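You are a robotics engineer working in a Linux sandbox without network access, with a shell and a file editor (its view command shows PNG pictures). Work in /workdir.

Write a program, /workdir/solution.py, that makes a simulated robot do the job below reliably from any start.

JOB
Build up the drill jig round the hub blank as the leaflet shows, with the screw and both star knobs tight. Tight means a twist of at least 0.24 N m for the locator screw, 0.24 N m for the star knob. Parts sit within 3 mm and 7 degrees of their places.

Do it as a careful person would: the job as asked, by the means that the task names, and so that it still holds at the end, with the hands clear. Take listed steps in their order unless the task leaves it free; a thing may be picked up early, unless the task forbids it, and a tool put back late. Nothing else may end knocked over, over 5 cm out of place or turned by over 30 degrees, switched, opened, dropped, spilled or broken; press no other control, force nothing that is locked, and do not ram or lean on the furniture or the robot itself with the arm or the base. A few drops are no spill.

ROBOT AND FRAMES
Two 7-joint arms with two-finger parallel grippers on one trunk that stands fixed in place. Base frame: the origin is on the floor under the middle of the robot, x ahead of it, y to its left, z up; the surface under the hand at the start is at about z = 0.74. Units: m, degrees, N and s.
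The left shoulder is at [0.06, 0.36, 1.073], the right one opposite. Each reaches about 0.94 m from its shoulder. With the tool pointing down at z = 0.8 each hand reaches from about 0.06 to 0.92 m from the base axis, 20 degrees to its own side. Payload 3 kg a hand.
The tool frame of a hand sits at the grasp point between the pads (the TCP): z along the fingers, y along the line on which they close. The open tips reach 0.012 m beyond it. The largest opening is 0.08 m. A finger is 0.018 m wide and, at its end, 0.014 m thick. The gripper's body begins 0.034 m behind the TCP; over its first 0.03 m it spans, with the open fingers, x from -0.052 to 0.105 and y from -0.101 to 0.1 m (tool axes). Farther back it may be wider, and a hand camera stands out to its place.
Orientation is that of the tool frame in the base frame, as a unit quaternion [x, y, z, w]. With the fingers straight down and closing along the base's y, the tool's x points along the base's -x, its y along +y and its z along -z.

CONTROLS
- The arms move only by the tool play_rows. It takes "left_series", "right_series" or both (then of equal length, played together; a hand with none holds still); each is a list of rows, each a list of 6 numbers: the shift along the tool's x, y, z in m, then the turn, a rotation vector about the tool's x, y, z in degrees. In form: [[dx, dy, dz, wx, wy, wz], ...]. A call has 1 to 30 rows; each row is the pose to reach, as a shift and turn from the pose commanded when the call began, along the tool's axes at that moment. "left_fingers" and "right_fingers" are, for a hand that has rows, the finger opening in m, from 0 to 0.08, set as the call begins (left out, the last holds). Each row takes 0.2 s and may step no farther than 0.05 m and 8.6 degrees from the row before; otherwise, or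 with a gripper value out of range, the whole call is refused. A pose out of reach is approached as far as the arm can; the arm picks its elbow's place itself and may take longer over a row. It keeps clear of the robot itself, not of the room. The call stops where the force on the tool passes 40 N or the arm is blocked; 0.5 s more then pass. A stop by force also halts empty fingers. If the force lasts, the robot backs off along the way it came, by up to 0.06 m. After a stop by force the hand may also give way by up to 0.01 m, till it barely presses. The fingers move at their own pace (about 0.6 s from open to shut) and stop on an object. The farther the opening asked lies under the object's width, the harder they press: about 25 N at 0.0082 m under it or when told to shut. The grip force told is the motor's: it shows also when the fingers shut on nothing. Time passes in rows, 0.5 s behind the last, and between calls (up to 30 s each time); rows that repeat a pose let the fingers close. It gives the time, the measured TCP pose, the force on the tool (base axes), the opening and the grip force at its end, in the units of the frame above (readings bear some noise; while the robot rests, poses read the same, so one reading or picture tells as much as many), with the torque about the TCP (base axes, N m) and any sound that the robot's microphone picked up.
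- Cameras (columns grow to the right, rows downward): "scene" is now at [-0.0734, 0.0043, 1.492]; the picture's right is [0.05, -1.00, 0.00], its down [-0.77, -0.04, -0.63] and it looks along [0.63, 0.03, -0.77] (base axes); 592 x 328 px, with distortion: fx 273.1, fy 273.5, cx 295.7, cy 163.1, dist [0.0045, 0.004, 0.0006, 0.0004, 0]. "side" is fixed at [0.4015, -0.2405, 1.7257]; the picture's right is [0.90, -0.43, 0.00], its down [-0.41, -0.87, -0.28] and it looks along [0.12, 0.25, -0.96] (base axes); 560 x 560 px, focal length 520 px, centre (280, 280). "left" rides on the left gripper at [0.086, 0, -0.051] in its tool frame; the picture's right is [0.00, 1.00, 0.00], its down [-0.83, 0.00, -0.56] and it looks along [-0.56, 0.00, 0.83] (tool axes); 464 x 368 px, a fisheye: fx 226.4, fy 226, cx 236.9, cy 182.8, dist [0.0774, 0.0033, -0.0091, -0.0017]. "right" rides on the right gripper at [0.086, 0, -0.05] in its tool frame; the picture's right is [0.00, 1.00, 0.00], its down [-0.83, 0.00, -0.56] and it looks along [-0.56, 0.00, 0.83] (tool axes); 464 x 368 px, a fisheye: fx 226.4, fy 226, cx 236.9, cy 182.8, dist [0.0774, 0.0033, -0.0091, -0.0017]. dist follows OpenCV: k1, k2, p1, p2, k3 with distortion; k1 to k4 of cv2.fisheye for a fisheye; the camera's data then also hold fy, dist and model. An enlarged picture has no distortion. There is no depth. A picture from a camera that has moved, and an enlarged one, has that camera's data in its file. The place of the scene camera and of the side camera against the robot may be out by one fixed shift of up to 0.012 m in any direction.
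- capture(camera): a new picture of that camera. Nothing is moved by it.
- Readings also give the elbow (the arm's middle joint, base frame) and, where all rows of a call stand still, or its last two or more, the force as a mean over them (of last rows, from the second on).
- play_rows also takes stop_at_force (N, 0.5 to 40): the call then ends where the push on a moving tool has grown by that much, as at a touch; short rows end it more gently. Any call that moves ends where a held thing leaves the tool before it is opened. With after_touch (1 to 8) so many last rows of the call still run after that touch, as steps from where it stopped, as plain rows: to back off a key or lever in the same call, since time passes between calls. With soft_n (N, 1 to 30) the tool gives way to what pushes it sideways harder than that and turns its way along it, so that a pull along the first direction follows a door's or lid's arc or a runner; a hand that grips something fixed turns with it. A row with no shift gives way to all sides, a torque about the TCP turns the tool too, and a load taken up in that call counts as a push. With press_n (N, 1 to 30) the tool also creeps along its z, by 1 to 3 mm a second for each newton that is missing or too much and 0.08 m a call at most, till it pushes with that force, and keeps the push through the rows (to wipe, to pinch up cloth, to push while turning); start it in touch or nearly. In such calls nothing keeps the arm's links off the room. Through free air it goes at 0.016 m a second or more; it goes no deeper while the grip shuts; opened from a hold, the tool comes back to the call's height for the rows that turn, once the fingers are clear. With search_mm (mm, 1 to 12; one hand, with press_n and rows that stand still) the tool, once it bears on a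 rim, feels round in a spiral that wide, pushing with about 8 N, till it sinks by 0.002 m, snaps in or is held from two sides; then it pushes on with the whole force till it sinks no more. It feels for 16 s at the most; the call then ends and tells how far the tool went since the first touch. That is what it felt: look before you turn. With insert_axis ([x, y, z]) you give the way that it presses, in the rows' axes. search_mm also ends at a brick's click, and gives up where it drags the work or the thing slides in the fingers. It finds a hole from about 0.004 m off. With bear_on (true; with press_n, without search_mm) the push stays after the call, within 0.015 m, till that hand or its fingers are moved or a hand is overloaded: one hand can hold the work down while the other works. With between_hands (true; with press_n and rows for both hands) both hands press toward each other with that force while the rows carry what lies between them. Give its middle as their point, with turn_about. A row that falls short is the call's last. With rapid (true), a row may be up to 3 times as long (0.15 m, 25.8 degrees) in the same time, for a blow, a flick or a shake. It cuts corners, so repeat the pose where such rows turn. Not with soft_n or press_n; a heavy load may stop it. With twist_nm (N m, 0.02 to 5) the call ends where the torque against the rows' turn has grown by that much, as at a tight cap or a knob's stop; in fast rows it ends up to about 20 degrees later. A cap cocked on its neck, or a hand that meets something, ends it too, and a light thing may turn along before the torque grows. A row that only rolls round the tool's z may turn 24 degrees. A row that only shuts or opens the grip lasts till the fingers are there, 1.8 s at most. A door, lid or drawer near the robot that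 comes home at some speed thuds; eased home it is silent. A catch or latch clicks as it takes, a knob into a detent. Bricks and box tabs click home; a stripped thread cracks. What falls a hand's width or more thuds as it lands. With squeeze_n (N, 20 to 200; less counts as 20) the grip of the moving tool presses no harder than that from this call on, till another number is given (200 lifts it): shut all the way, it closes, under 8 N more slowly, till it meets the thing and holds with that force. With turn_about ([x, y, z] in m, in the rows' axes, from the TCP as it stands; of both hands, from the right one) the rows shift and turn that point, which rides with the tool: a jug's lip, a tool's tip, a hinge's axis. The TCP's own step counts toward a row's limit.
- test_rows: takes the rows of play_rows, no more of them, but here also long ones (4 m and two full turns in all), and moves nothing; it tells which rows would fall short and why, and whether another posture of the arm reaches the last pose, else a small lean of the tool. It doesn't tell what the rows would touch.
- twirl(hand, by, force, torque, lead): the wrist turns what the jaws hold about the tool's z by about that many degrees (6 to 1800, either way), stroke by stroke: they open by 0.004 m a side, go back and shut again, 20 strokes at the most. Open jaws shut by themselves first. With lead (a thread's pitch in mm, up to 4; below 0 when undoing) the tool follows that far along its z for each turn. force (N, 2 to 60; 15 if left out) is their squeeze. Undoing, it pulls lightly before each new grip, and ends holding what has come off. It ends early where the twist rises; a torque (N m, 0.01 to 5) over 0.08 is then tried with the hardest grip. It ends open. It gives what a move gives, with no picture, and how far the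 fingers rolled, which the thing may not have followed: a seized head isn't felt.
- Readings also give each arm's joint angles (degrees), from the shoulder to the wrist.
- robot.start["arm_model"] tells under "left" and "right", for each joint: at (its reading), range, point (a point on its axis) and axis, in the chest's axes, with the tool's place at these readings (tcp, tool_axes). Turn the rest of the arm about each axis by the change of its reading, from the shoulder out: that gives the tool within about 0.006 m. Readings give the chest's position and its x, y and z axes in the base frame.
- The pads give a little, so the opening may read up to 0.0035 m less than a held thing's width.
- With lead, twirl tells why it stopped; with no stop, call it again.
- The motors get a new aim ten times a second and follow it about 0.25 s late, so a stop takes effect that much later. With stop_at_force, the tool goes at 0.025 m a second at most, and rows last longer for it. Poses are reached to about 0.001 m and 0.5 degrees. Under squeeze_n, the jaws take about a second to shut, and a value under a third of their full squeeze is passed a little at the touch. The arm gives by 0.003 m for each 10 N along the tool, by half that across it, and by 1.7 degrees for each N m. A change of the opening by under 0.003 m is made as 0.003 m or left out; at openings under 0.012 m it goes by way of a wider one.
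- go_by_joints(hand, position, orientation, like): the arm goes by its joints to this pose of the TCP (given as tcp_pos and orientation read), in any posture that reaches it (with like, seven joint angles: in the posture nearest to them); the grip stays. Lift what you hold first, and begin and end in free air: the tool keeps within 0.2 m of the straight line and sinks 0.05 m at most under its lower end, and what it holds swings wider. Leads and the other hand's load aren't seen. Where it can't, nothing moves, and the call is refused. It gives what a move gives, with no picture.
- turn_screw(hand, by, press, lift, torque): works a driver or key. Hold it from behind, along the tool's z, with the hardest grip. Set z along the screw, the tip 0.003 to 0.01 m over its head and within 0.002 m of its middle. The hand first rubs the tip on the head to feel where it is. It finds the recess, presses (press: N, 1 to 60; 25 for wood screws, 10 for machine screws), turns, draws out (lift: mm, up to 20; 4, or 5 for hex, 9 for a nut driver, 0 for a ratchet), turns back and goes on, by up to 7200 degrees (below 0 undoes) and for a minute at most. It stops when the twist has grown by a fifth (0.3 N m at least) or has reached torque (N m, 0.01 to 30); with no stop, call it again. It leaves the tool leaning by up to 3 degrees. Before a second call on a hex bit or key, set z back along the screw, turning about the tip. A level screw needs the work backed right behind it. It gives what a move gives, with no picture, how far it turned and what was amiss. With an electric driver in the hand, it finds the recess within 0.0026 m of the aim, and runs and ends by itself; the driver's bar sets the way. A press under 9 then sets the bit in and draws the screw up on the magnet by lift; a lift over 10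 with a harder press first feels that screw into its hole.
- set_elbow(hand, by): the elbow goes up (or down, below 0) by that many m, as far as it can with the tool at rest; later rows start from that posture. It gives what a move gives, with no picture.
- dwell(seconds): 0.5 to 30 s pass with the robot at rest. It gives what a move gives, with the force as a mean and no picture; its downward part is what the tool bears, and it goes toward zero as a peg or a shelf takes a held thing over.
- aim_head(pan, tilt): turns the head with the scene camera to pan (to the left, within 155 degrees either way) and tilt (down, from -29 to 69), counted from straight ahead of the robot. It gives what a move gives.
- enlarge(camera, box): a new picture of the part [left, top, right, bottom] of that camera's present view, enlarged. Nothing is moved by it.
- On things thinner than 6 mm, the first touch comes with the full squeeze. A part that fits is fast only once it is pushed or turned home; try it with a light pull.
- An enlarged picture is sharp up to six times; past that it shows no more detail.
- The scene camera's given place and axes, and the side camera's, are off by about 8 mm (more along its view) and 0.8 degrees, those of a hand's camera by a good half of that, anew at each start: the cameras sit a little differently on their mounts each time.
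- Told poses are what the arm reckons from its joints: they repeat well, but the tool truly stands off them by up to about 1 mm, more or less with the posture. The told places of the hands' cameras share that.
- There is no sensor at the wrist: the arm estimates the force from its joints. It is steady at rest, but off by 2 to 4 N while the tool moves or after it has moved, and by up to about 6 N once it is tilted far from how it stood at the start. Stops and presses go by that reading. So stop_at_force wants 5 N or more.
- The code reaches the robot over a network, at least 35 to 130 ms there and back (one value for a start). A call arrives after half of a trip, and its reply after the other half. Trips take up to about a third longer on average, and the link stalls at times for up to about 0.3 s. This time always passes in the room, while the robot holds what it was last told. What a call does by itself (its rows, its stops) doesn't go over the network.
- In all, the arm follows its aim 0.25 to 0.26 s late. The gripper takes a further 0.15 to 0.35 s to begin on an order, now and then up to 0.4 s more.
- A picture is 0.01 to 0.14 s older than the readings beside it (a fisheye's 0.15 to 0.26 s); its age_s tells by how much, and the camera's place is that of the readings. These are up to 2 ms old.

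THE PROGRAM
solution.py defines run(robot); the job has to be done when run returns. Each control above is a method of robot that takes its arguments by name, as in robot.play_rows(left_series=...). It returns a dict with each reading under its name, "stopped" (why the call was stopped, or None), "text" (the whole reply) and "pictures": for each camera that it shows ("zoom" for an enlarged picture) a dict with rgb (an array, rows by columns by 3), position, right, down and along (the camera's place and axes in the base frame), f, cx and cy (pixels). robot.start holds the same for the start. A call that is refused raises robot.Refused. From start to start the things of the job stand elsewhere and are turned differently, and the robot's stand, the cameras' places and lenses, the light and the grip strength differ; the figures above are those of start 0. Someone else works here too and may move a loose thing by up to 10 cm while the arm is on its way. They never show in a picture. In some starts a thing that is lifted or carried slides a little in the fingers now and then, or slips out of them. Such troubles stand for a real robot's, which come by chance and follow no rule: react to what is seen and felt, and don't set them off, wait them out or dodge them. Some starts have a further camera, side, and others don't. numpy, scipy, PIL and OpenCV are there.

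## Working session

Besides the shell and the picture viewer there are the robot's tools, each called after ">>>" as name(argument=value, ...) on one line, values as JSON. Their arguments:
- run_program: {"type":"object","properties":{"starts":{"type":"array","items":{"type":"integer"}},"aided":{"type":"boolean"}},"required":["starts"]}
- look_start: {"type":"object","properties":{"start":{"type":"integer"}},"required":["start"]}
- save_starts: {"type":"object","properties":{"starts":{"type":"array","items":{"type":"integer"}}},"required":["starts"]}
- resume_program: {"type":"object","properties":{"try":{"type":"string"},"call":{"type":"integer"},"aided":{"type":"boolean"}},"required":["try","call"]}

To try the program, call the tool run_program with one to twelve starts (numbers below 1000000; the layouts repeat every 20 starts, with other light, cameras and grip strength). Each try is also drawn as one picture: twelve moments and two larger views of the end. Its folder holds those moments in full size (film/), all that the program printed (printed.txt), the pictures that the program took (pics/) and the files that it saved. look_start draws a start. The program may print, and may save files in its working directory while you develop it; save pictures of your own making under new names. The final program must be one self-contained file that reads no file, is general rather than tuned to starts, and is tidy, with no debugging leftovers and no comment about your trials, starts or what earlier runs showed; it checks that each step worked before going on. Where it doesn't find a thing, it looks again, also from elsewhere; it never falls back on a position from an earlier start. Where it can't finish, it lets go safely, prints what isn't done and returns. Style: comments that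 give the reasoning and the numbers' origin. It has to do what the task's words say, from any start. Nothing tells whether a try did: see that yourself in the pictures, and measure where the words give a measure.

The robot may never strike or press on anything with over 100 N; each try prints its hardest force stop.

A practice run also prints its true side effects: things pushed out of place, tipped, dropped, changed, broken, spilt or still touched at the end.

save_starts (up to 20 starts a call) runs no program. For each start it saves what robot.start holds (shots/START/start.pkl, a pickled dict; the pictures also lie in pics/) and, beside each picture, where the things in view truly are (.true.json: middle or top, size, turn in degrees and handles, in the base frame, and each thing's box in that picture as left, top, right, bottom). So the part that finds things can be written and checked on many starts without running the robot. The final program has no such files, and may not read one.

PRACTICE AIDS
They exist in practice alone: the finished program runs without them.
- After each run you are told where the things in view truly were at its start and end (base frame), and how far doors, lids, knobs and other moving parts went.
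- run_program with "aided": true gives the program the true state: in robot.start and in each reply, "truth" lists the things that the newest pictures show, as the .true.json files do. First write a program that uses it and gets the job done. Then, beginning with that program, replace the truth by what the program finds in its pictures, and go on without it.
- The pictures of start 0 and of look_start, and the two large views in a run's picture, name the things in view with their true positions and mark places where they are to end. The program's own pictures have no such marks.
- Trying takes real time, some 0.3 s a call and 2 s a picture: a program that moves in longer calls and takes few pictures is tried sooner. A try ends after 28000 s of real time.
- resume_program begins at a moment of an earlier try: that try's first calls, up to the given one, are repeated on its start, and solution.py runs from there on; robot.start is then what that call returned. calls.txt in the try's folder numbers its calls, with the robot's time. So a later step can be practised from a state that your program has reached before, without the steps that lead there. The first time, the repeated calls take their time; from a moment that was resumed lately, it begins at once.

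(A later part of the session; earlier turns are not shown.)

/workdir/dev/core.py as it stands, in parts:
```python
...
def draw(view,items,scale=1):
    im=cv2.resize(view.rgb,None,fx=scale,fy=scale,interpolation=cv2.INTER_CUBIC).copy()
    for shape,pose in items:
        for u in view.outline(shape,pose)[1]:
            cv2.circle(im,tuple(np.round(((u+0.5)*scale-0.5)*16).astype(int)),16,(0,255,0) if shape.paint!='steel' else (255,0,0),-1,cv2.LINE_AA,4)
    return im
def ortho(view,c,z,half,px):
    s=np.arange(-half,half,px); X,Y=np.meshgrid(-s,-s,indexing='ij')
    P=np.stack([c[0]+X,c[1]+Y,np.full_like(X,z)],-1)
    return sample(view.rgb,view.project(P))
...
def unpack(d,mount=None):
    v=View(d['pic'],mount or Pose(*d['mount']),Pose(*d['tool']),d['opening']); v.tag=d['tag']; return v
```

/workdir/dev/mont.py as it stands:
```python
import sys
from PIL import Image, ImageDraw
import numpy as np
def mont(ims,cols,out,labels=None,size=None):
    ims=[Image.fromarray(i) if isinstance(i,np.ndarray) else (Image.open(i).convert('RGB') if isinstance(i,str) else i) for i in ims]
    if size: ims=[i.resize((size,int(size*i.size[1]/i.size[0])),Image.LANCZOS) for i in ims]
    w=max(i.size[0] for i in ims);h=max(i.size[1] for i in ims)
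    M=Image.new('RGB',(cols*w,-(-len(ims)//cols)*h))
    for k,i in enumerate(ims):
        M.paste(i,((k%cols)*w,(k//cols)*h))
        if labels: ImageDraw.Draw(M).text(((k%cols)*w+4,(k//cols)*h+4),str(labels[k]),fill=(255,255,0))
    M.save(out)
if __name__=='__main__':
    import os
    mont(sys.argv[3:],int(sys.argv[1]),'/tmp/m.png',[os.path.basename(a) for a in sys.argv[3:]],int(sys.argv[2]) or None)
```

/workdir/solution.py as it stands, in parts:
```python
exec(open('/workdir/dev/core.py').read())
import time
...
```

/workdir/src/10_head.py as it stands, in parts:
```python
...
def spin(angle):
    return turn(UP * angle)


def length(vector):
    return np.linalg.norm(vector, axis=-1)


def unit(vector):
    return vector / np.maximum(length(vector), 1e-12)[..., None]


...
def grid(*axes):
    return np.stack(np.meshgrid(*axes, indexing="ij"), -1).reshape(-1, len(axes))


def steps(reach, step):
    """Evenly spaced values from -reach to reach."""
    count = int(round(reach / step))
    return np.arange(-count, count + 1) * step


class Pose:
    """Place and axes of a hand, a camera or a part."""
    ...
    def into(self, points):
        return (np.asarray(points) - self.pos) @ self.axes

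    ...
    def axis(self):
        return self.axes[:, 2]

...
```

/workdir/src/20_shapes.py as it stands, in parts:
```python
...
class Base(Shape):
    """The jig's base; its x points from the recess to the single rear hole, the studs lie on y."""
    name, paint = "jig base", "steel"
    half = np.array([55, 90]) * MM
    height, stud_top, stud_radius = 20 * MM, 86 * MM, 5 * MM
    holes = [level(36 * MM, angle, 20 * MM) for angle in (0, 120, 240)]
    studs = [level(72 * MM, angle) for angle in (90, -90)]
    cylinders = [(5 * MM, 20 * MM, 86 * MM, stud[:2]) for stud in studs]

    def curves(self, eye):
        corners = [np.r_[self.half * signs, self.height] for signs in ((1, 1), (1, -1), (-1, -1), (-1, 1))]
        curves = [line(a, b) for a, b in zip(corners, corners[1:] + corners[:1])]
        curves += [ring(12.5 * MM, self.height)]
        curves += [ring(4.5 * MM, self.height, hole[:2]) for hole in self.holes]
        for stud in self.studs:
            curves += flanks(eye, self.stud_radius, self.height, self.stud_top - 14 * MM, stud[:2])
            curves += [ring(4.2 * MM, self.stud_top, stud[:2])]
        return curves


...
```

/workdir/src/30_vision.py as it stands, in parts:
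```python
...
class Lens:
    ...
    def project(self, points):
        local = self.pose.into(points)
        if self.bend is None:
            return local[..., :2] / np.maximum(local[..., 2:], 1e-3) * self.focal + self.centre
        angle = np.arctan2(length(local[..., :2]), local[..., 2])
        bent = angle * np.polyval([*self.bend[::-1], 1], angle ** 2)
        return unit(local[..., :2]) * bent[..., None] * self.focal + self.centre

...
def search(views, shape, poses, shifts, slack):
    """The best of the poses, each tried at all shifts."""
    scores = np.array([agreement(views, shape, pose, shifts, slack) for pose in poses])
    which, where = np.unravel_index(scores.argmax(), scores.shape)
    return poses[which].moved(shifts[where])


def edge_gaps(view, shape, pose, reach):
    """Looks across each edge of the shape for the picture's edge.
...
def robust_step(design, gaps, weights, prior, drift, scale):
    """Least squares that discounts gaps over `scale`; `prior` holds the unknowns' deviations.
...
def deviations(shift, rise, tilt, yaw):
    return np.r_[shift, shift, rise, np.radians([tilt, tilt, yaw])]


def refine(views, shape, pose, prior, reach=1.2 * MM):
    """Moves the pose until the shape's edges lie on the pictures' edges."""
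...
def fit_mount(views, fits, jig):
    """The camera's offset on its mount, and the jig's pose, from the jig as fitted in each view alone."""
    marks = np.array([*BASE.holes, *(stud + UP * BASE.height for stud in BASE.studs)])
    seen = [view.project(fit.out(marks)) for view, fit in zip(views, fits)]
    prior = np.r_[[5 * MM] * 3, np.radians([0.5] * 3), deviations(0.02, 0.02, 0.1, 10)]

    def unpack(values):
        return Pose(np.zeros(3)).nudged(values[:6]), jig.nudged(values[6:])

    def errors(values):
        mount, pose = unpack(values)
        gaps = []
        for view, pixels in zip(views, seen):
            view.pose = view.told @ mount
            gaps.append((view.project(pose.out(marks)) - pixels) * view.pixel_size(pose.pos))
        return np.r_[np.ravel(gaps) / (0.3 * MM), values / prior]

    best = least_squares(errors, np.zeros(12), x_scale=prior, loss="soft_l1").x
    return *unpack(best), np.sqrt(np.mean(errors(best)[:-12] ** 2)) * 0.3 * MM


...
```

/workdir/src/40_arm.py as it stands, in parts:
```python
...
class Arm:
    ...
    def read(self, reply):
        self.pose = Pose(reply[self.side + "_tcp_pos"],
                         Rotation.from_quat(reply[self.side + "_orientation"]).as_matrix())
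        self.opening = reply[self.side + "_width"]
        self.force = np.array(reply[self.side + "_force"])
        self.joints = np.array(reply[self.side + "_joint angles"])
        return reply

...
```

```bash
cd /workdir; cat > /tmp/a.py <<'EOF'
exec(open('/workdir/dev/core.py').read())
from scipy.optimize import least_squares
T=pickle.load(open('alltruth.pkl','rb'))
ims=[]
acc={}
for s in (0,12,27):
    D=pickle.load(open(f'runs/006_start{s}/views.pkl','rb'))
    B=[t['centre'] for t in T[s%20] if t['name']=='jig base'][0]
    for side in ('left','right'):
        V=[unpack(d) for d in D if d['tag']==side+' cal']
        mount=Pose(*[d for d in D if d['tag']==side+' survey'][0]['mount'])
        for v in V:
            v.pose=v.told@mount
            p=search([v],BASE,[Pose([B[0],B[1],0.74])],grid(steps(0.004,0.0005),steps(0.004,0.0005),[0]),0.5*MM)
            p=refine([v],BASE,p,deviations(0.01,0.005,0.5,3),1.5*MM)
            print(s,side,((p.pos-[B[0],B[1],0.74])*1e3).round(2),round(p.yaw,2),(p.axis[:2]*57.3).round(2))
            P,W,g,w=edge_gaps(v,BASE,p,0.5*MM); L=p.into(P); W=W@p.axes
            for l,ww,gg,w1 in zip(L,W,g,w):
                r=length(l[:2]); rs=length(np.array([l[0],abs(l[1])-0.072]))
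                if rs<0.006:
                    key='studtop' if l[2]>0.085 else 'stud'; J=[ww[1]*np.sign(l[1]),ww[:2]@unit(np.array([l[0],l[1]-0.072*np.sign(l[1])])),ww[2]]
                elif r<0.02: key='recess'; J=[0,ww[:2]@unit(l[:2]),ww[2]]
                elif r<0.045:
                    h=min(BASE.holes,key=lambda h:length(h-l)); key='hole'; J=[ww[:2]@unit(h[:2]),ww[:2]@unit((l-h)[:2]),ww[2]]
                elif abs(l[0])>0.0549: key='ex'; J=[ww[0]*np.sign(l[0]),0,ww[2]]
                else: key='ey'; J=[ww[1]*np.sign(l[1]),0,ww[2]]
                acc.setdefault(key,[]).append(J+[gg,w1])
            if s==27 and side=='right': ims.append(draw(v,[(BASE,p)]))
for k,a in acc.items():
    a=np.array(a); st=robust_step(a[:,:3],a[:,3],a[:,4],np.ones(3)*0.002,np.zeros(3),0.3*MM); print(k,len(a),(st*1e3).round(2),np.median(abs(a[:,3]-a[:,:3]@st))*1e3)
mont(ims,3,'/tmp/m1.png')
D=pickle.load(open(f'runs/006_start12/views.pkl','rb'))
mont([d['pic']['rgb'] for d in D if 'survey' in d['tag']],4,'/tmp/m2.png')
EOF
python3 /tmp/a.py
```

```text
0 left [-1.46 -0.4  -1.15] 0.01 [ 0.07 -0.18]
0 left [-1.82 -0.12 -0.97] -0.14 [0.22 0.26]
0 left [-1.65 -0.54 -1.09] -0.02 [0.15 0.14]
0 left [-1.83 -0.56 -1.17] -0.2 [0.18 0.19]
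0 left [-1.69 -0.46 -1.02] -0.14 [0.17 0.17]
0 left [-1.62 -0.4  -1.14] -0.04 [0.05 0.04]
0 right [-0.42  1.11 -0.15] -0.36 [-0.01 -0.04]
0 right [-1.17  1.22 -0.63] -0.35 [ 0.02 -0.17]
0 right [-0.37  1.31  0.  ] -0.41 [-0.21 -0.26]
0 right [-0.44  1.46 -0.38] -0.37 [-0.11 -0.11]
0 right [-0.44  1.62 -0.71] -0.2 [-0.21 -0.22]
0 right [-0.55  1.47 -0.93] -0.27 [-0.16 -0.2 ]
12 left [-0.02  0.82  0.64] -0.06 [-0.04 -0.37]
12 left [-0.2   0.65  0.36] -0.14 [-0.33  0.1 ]
12 left [-0.03  0.52  0.79] 0.02 [-0.19  0.31]
12 left [0.12 0.56 0.03] -0.01 [-0.36  0.07]
12 left [0.09 0.85 0.85] -0.21 [-0.32  0.08]
12 left [-0.02  0.57  0.44] -0.11 [-0.31 -0.15]
12 right [0.21 0.51 1.37] 0.1 [ 0.13 -0.02]
12 right [0.38 0.69 0.91] 0.09 [-0.05 -0.06]
12 right [0.55 0.59 1.53] -0.03 [-0.4  -0.29]
12 right [0.49 0.53 1.04] 0.02 [-0.29  0.09]
12 right [0.47 0.49 0.89] 0.18 [-0.19 -0.1 ]
12 right [0.54 0.76 0.72] 0.17 [-0.02 -0.03]
27 left [-0.92  0.79 -0.49] -0.22 [ 0.01 -0.36]
27 left [-0.78  0.69 -0.49] -0.34 [-0.02  0.13]
27 left [-0.75  0.66 -0.61] -0.25 [-0.02  0.13]
27 left [-1.19  0.29 -1.05] -0.37 [-0.09  0.09]
27 left [-0.98  0.57 -0.15] -0.4 [0.01 0.11]
27 left [-0.91  0.67 -0.79] -0.3 [-0.07 -0.13]
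27 right [-0.12  0.32 -0.67] -0.57 [-0.15  0.12]
27 right [-0.78 -0.06 -1.23] -0.13 [-0.03 -0.52]
27 right [-0.63  0.35 -0.64] -0.2 [ 0.24 -0.35]
27 right [-0.25  0.57 -1.08] -0.1 [ 0.01 -0.35]
27 right [-0.42  0.42 -0.32] -0.08 [ 0.01 -0.54]
27 right [-0.43  0.35 -0.78] -0.0 [-0.25 -0.41]
ex 1703 [-0.16  0.    0.28] 0.07143964553606938
ey 1397 [-0.03  0.    0.04] 0.04309765280680515
recess 2232 [ 0.    0.13 -0.02] 0.08714426110265537
hole 2592 [ 0.05 -0.28  0.09] 0.13388926787940159
stud 3456 [ 0.08 -0.07 -0.  ] 0.11399329056755832
studtop 1728 [ 0.   -0.11  0.46] 0.16386768122504047
```

View /tmp/m2.png

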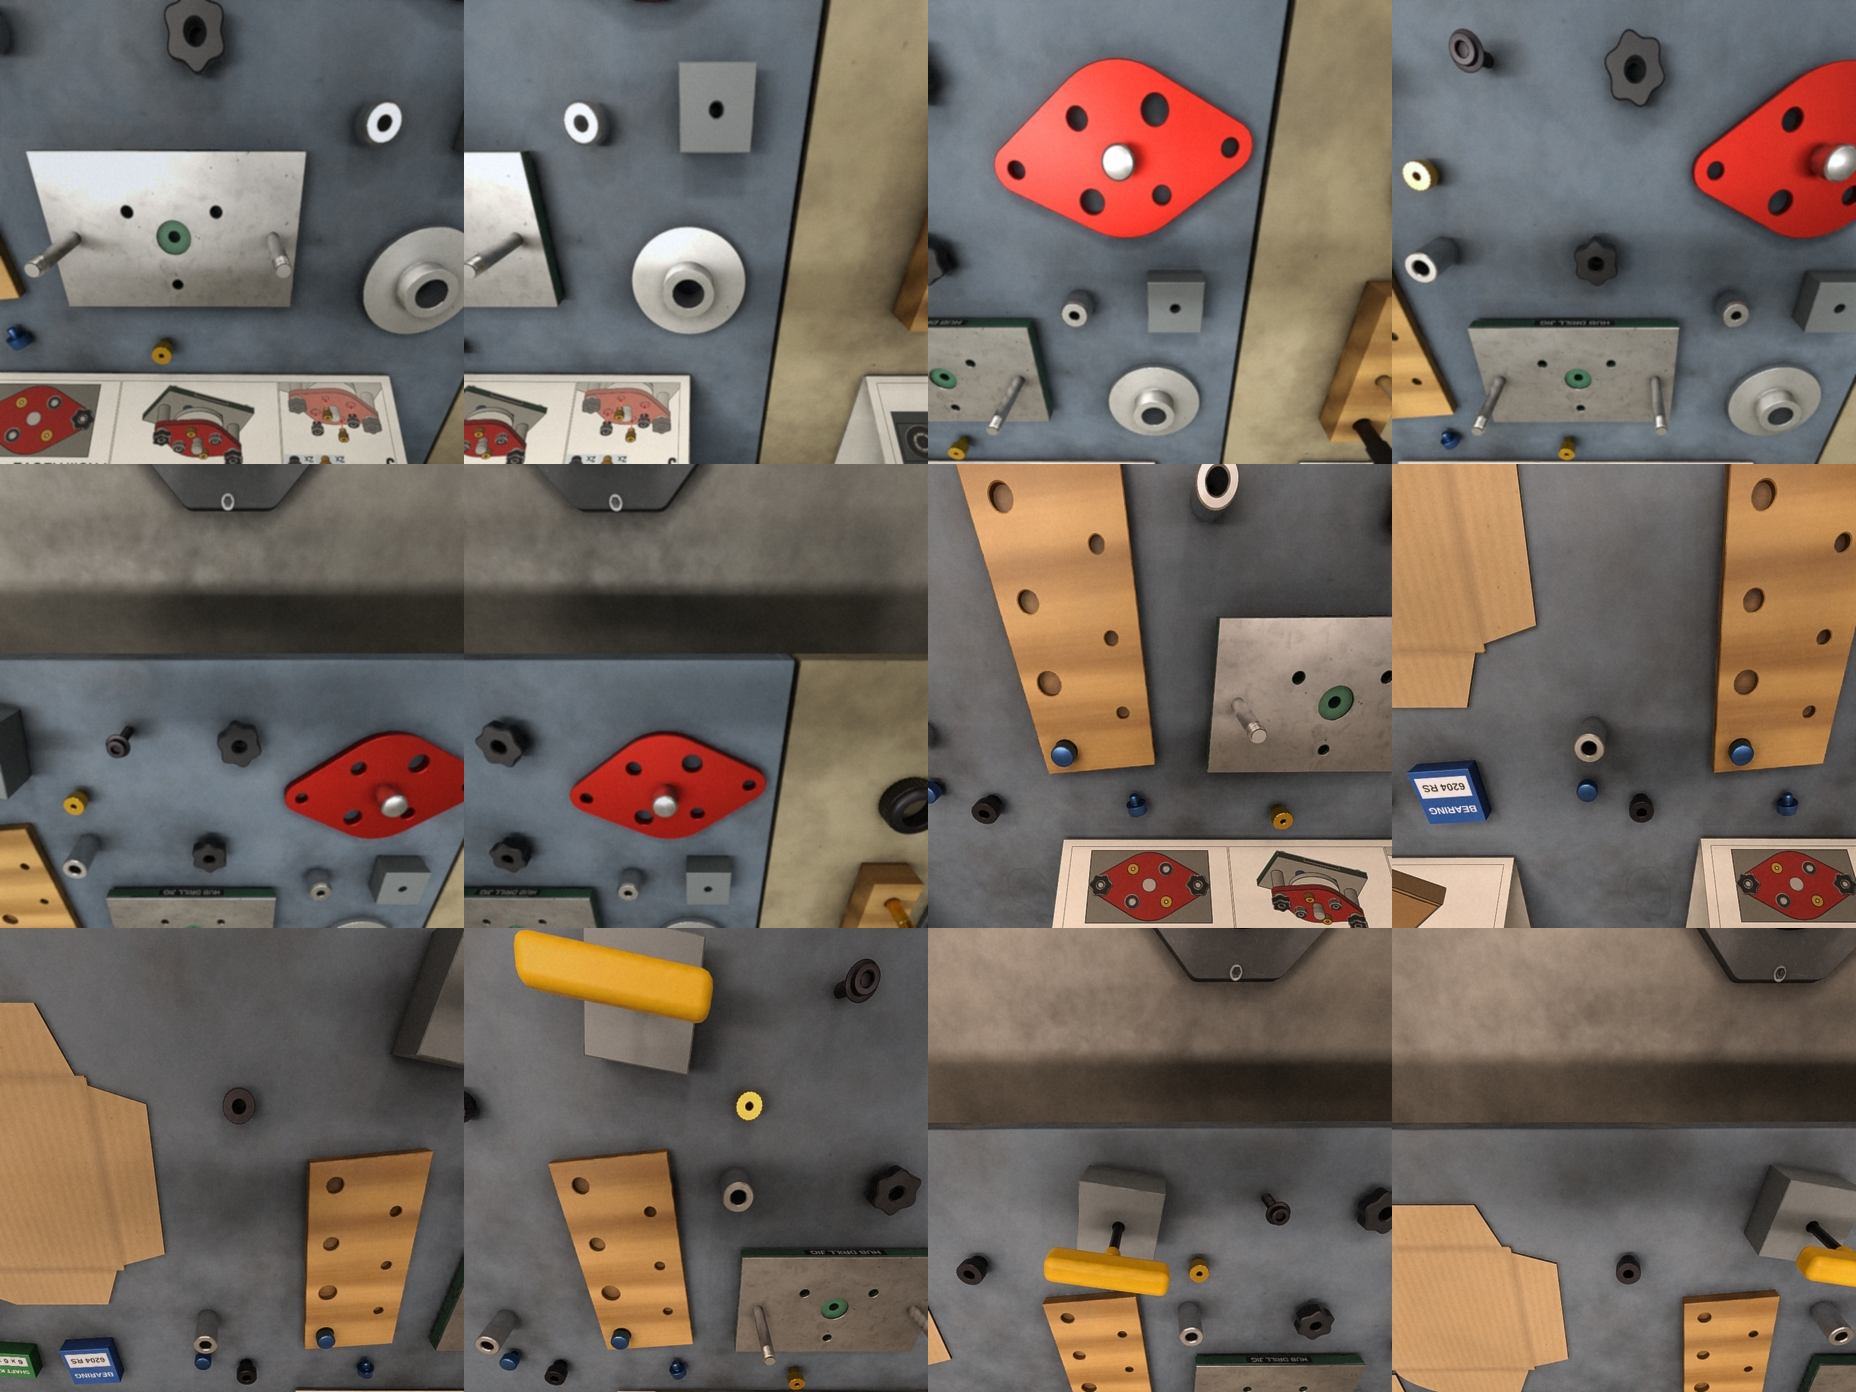

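```bash
cd /workdir; sed -i 's/ring(12.5 \* MM, self.height)/ring(12.6 * MM, self.height)/; s/ring(4.5 \* MM, self.height, hole/ring(4.3 * MM, self.height, hole/; s/ring(4.2 \* MM, self.stud_top/ring(4.1 * MM, self.stud_top/; s/= 20 \* MM, 86 \* MM, 5 \* MM/= 20 * MM, 86.4 * MM, 5 * MM/' src/20_shapes.py; sed -i 's/deviations(0.02, 0.02, 0.1, 10)/deviations(0.02, 0.02, 0.4, 10)/' src/30_vision.py
cat > /tmp/a.py <<'EOF'
exec(open('/workdir/dev/core.py').read())
T=pickle.load(open('alltruth.pkl','rb'))
ims=[]
for s in (0,12,27):
    D=pickle.load(open(f'runs/006_start{s}/views.pkl','rb'))
    B=np.array([t['centre'] for t in T[s%20] if t['name']=='jig base'][0]);B[2]=0.74
    V=[unpack(d) for d in D if d['tag']=='key']
    C=[]
    for v in V:
        r=v.rgb.astype(float); m=(r[...,0]>3.2*r[...,2])&(r[...,1]>2.2*r[...,2])&(r[...,0]>90)|((r[...,0]>245)&(r[...,1]>200)&(r[...,2]<130))
        m=ndimage.binary_opening(ndimage.binary_fill_holes(m),iterations=3); L,n=ndimage.label(m); m=L==1+np.argmax(np.bincount(L.ravel())[1:])
        C.append(np.argwhere(m)[:,::-1])
    ang=np.radians(np.arange(0,360,10)); N=np.c_[np.cos(ang),np.sin(ang)]
    sph=unit(np.random.RandomState(0).randn(400,3))
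    def pts(x):
        p=Pose(x[:3],spin(x[3])); c=grid([-1,1],[-1,1],[-1,1])*(x[4:7]/2-x[7])
        return p.out((c[:,None]+sph*x[7]).reshape(-1,3))
    def res(x):
        return np.concatenate([(v.project(pts(x))@N.T).max(0)-(c@N.T).max(0)-0.5 for v,c in zip(V,C)])
    f=least_squares(res,np.r_[B+[-0.17,-0.17,0.11],0,0.018,0.076,0.018,0.004],x_scale=[1e-3]*3+[1]+[1e-3]*4,loss='cauchy',f_scale=3)
    f=least_squares(res,f.x,x_scale=[1e-3]*3+[1]+[1e-3]*4,loss='cauchy',f_scale=1)
    print(s,f.x[:3]-B,f.x[3:],np.median(abs(f.fun)))
    for v in V[:2]:
        im=v.rgb.copy()
        for h in np.arange(0,0.125,0.01):
            u=v.project(np.array([*f.x[:2],0.74+h])); cv2.circle(im,tuple(u.round().astype(int)),2,(255,0,0) if round(h*100)%5 else (0,255,0),-1)
        if v is V[1]: ims.append(cv2.resize(im[40:340,80:380],(600,600),interpolation=cv2.INTER_CUBIC))
    ims.append(ortho(V[0],f.x,0.775,0.06,0.0002))
mont(ims[::2]+ims[1::2],3,'/tmp/m1.png')
EOF
python3 /tmp/a.py
```

```text
0 [-0.1668 -0.1742  0.1035] [-3.2065  0.0153  0.0709 -0.0004  0.005 ] 0.5071113740329025
12 [-0.2244 -0.158   0.106 ] [-10.0295   0.0144   0.0702   0.019    0.0035] 1.0748789296932912
27 [-0.2236 -0.2059  0.1039] [-12.2136   0.0154   0.0713   0.0217   0.0054] 0.6590492188668406
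```

View /tmp/m1.png

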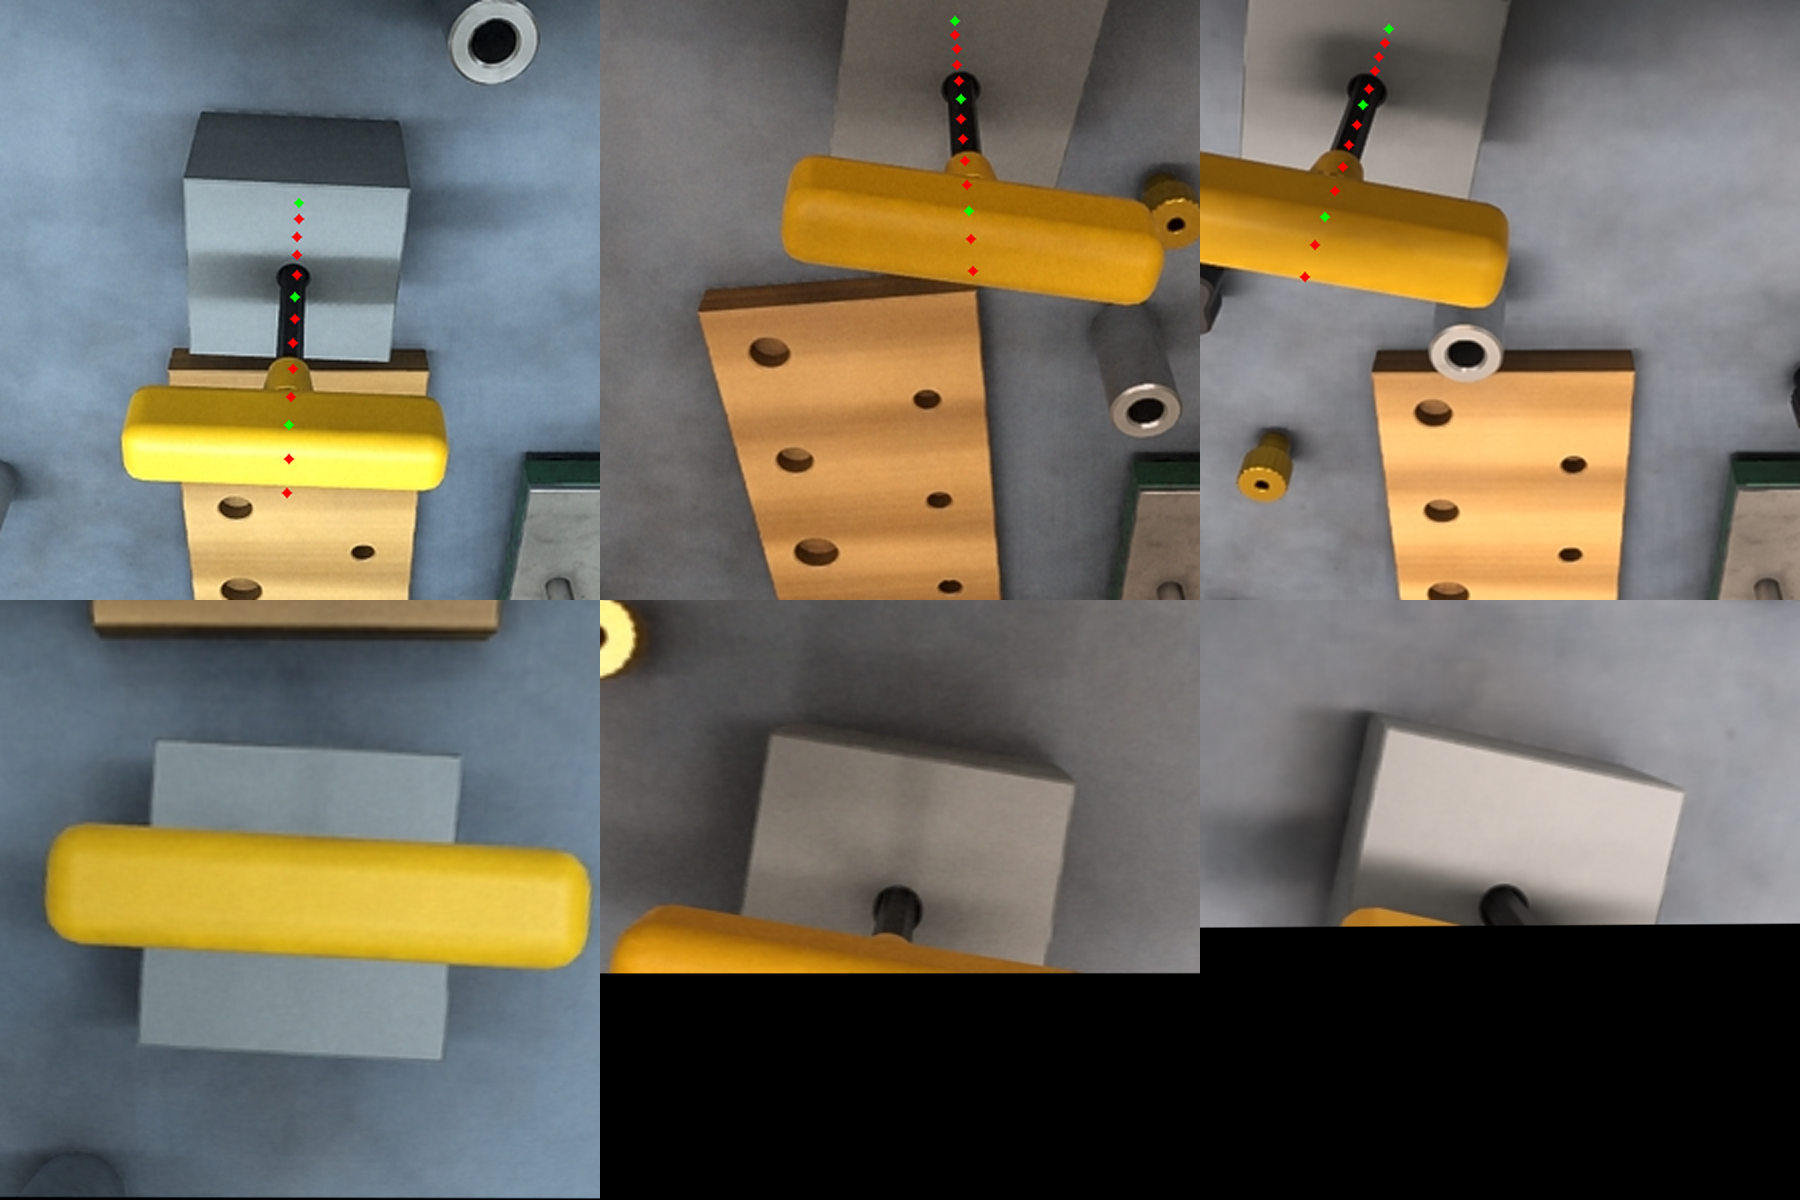

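```bash
cd /workdir; ls; wc -l src/*.py dev/*.py; cat src/10_head.py src/20_shapes.py
```

```text
alltruth.pkl
dev
pics
runs
shots
solution.py
src
start0
  107 src/10_head.py
  165 src/20_shapes.py
  211 src/30_vision.py
   97 src/40_arm.py
   66 dev/cal0.py
   19 dev/core.py
   54 dev/lib0.py
   15 dev/mont.py
  734 total
"""Builds up the hub drill jig as its leaflet shows.

Lengths are in metres and angles in degrees unless a name says otherwise.
"""
import itertools

import cv2
import numpy as np
from scipy import ndimage
from scipy.optimize import least_squares
from scipy.spatial.transform import Rotation

MM = 0.001
UP = np.array([0.0, 0.0, 1.0])
DOWN = np.diag([-1.0, 1.0, -1.0])  # the tool's axes: fingers down, closing along y


def turn(vector):
    """Matrix of a rotation vector given in degrees."""
    return Rotation.from_rotvec(vector, degrees=True).as_matrix()


def turn_vector(matrix):
    return Rotation.from_matrix(matrix).as_rotvec(degrees=True)


def spin(angle):
    return turn(UP * angle)


def length(vector):
    return np.linalg.norm(vector, axis=-1)


def unit(vector):
    return vector / np.maximum(length(vector), 1e-12)[..., None]


def swing(a, b):
    """The shortest rotation that takes direction a to direction b."""
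    axis = np.cross(a, b)
    return turn(unit(axis) * np.degrees(np.arctan2(length(axis), a @ b)))


def heading(vector):
    return np.degrees(np.arctan2(vector[1], vector[0]))


def wrap(angle, period=360.0):
    return (angle + period / 2) % period - period / 2


def grid(*axes):
    return np.stack(np.meshgrid(*axes, indexing="ij"), -1).reshape(-1, len(axes))


def steps(reach, step):
    """Evenly spaced values from -reach to reach."""
    count = int(round(reach / step))
    return np.arange(-count, count + 1) * step


class Pose:
    """Place and axes of a hand, a camera or a part."""

    def __init__(self, pos, axes=None):
        self.pos = np.array(pos, float)
        self.axes = np.eye(3) if axes is None else np.array(axes, float)

    def __matmul__(self, other):
        return Pose(self.out(other.pos), self.axes @ other.axes)

    def inverse(self):
        return Pose(-self.pos @ self.axes, self.axes.T)

    def out(self, points):
        return np.asarray(points) @ self.axes.T + self.pos

    def into(self, points):
        return (np.asarray(points) - self.pos) @ self.axes

    def moved(self, shift):
        return Pose(self.pos + shift, self.axes)

    def raised(self, height):
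        return self.moved(UP * height)

    def at_height(self, z):
        return self.raised(z - self.pos[2])

    def nudged(self, step):
        """Shifted by step[:3] and turned about its origin by step[3:] (radians)."""
        return Pose(self.pos + step[:3], turn(np.degrees(step[3:])) @ self.axes)

    @property
    def axis(self):
        return self.axes[:, 2]

    @property
    def yaw(self):
        return heading(self.axes[:, 0])

    @property
    def tilt(self):
        return np.degrees(np.arccos(np.clip(self.axis[2], -1, 1)))


# ---------------------------------------------------------------------------
# Shapes. A shape gives the edges that a camera at `eye` sees of it, as points
# with tangents in its own frame: origin under its middle, z up when it stands.
# All sizes were measured in calibrated close-ups and are written in mm.
# ---------------------------------------------------------------------------

def loop(points):
    return points, unit(np.roll(points, -1, 0) - np.roll(points, 1, 0))


def ring(radius, height, centre=(0, 0), lobes=0.0):
    """A level circle, or with `lobes` the wavy rim of a six-pointed star."""
    count = int(np.clip(radius / MM * 5, 24, 72))
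    angle = np.arange(count) * 2 * np.pi / count
    reach = radius + lobes * np.cos(6 * angle)
    return loop(np.c_[centre[0] + reach * np.cos(angle), centre[1] + reach * np.sin(angle),
                      np.full(count, height)])


def line(start, end, spacing=1.5 * MM):
    start, end = np.array(start, float), np.array(end, float)
    count = int(np.clip(length(end - start) / spacing, 3, 24))
    share = (np.arange(count)[:, None] + 0.5) / count
    return start + share * (end - start), np.tile(unit(end - start), (count, 1))


def flanks(eye, radius, low, high, centre=(0, 0)):
    """The two lines that bound an upright cylinder against its background."""
    towards = eye[:2] - centre
    if length(towards) < 1.5 * radius:
        return []
    half = np.arccos(radius / length(towards))
    angles = np.radians(heading(towards)) + np.array([-half, half])
    feet = np.asarray(centre) + radius * np.c_[np.cos(angles), np.sin(angles)]
    return [line([*foot, low], [*foot, high]) for foot in feet]


def behind_cylinder(points, eye, radius, low, high, centre=(0, 0)):
    """Which points an upright cylinder hides; it is taken a little small to spare its own edges."""
    radius, low, high = radius - 0.3 * MM, low + 0.1 * MM, high - 0.1 * MM
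    ray = eye - points + 1e-9
    cuts = (np.array([low, high]) - points[:, 2:]) / ray[:, 2:]
    enter, leave = np.maximum(cuts.min(1), 0), np.minimum(cuts.max(1), 1)
    start, run = points[:, :2] - centre, ray[:, :2]
    nearest = np.clip(-(start * run).sum(1) / (run * run).sum(1), enter, leave)
    return (enter < leave) & (length(start + nearest[:, None] * run) < radius)


def behind_box(points, eye, low, high):
    ray = eye - points + 1e-9
    first, second = (low - points) / ray, (high - points) / ray
    enter = np.maximum(np.minimum(first, second).max(1), 0)
    return enter < np.minimum(np.maximum(first, second).min(1), 1)


class Shape:
    cylinders = ()  # (radius, from, to[, centre]) of what hides things behind it

    def hides(self, points, eye):
        hidden = np.zeros(len(points), bool)
        for cylinder in self.cylinders:
            hidden |= behind_cylinder(points, eye, *cylinder)
        return hidden

    def edges(self, eye):
        points, tangents = (np.concatenate(column) for column in zip(*self.curves(eye)))
        seen = ~self.hides(points, eye)
        return points[seen], tangents[seen]


class Turned(Shape):
    """A stack of cylinders (radius, from, to) with circular edges (radius, height)."""

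    def __init__(self, name, paint, stack, rings, lobes=0.0):
        self.name, self.paint, self.lobes = name, paint, lobes * MM
        self.stack = np.array(stack) * MM
        self.height = self.stack[-1, 2]
        widest = self.stack[:, 0].max()
        self.radius = widest + self.lobes
        self.rings = [ring(r, h, lobes=self.lobes * (r > 0.8 * widest)) for r, h in np.array(rings) * MM]
        self.cylinders = [(r - self.lobes * (r == widest) / 2, low, high) for r, low, high in self.stack]
        self.smooth = [row for row in self.stack if not (lobes and row[0] == widest)]

    def curves(self, eye):
        return self.rings + [flank for row in self.smooth for flank in flanks(eye, *row)]


def level(radius, angle, height=0.0):
    return np.array([radius * np.cos(np.radians(angle)), radius * np.sin(np.radians(angle)), height])


class Base(Shape):
    """The jig's base; its x points from the recess to the single rear hole, the studs lie on y."""
    name, paint = "jig base", "steel"
    half = np.array([55, 90]) * MM
    height, stud_top, stud_radius = 20 * MM, 86.4 * MM, 5 * MM
    holes = [level(36 * MM, angle, 20 * MM) for angle in (0, 120, 240)]
    studs = [level(72 * MM, angle) for angle in (90, -90)]
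    cylinders = [(5 * MM, 20 * MM, 86 * MM, stud[:2]) for stud in studs]

    def curves(self, eye):
        corners = [np.r_[self.half * signs, self.height] for signs in ((1, 1), (1, -1), (-1, -1), (-1, 1))]
        curves = [line(a, b) for a, b in zip(corners, corners[1:] + corners[:1])]
        curves += [ring(12.6 * MM, self.height)]
        curves += [ring(4.3 * MM, self.height, hole[:2]) for hole in self.holes]
        for stud in self.studs:
            curves += flanks(eye, self.stud_radius, self.height, self.stud_top - 14 * MM, stud[:2])
            curves += [ring(4.1 * MM, self.stud_top, stud[:2])]
        return curves


class Plate(Shape):
    """The bush plate: a rhombus with round corners, long along y, with a handle in its middle."""
    name, paint = "bush plate", "red"
    thickness, height = 12 * MM, 37 * MM
    large_holes = [level(35 * MM, angle, 12 * MM) for angle in (135, -45)]
    small_holes = [level(35 * MM, angle, 12 * MM) for angle in (45, -135)]
    cylinders = [(9 * MM, 12 * MM, 26 * MM), (10 * MM, 26 * MM, 36 * MM)]

    def __init__(self):
        # The rim is the hull of four circles: its reach in a direction is the largest of theirs.
        angle = np.radians(np.arange(0, 360, 2))
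        self.normals = np.c_[np.cos(angle), np.sin(angle)]
        circles = np.array([(0, 72, 15), (0, -72, 15), (16, 0, 36), (-16, 0, 36)]) * MM
        reaches = self.normals @ circles[:, :2].T + circles[:, 2]
        self.reach, touched = reaches.max(1), circles[reaches.argmax(1)]
        hull = touched[:, :2] + touched[:, 2:] * self.normals
        hull = np.vstack([hull, hull[:1]])
        run = np.r_[0, np.cumsum(length(np.diff(hull, axis=0)))]
        even = np.linspace(0, run[-1], 120, endpoint=False)
        self.rim = np.c_[np.interp(even, run, hull[:, 0]), np.interp(even, run, hull[:, 1])]

    def curves(self, eye):
        curves = [loop(np.c_[self.rim, np.full(len(self.rim), self.thickness)])]
        for holes, radius in ((self.large_holes, 8.7), (self.small_holes, 6.7), (Base.studs, 6.0)):
            curves += [ring(radius * MM, self.thickness, hole[:2]) for hole in holes]
        return curves + flanks(eye, *self.cylinders[1])

    def hides(self, points, eye):
        hidden = super().hides(points, eye)
        for height in (0, self.thickness - 0.1 * MM):
            share = (height - points[:, 2]) / (eye[2] - points[:, 2])
            crossing = points[:, :2] + share[:, None] * (eye - points)[:, :2]
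            hidden |= (share > 0) & (crossing @ self.normals.T < self.reach).all(1)
        return hidden


BASE, PLATE = Base(), Plate()
LOCATOR = Turned("centre locator", "steel", [(12, 0, 24.3), (10, 24.3, 27)],
                 [(12, 0.3), (12, 24.3), (10, 27), (4.4, 27), (4.4, 0)])
SCREW = Turned("locator screw", "black", [(4, 0, 33.4), (9, 33.4, 35), (6.5, 35, 43)],
               [(4, 0), (9, 34.7), (6.5, 42.6), (3.3, 43)])
BUTTON = Turned("rest button", "blue", [(4, 0, 9), (9, 9, 18.5)], [(4, 0.5), (9, 9.3), (9, 18)])
HUB = Turned("hub blank", "steel", [(46, 0, 10), (20, 10, 28)],
             [(46, 0.5), (46, 10), (20, 10), (20, 28), (12.4, 28), (12.4, 0)])
SLEEVE = Turned("spacer sleeve", "steel", [(11, 0, 42)],
                [(11, 0.7), (11, 41), (10.2, 42), (5.5, 41.2), (5.5, 0.8)])
KNOB = Turned("star knob", "black", [(10, 0, 9), (16, 9, 23)],
              [(10, 0), (16, 10), (16, 22), (6.4, 23), (6.4, 0)], lobes=2)
LARGE_BUSH = Turned("large drill bush", "black", [(8, 0, 10), (11, 10, 22)],
                    [(8, 0.7), (11, 10.3), (11, 22), (4.4, 22), (4.4, 0)])
SMALL_BUSH = Turned("small drill bush", "brass", [(6, 0, 10), (9, 10, 22)],
                    [(6, 0.7), (9, 10.3), (8.9, 22), (2.5, 22), (2.5, 0)])
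```

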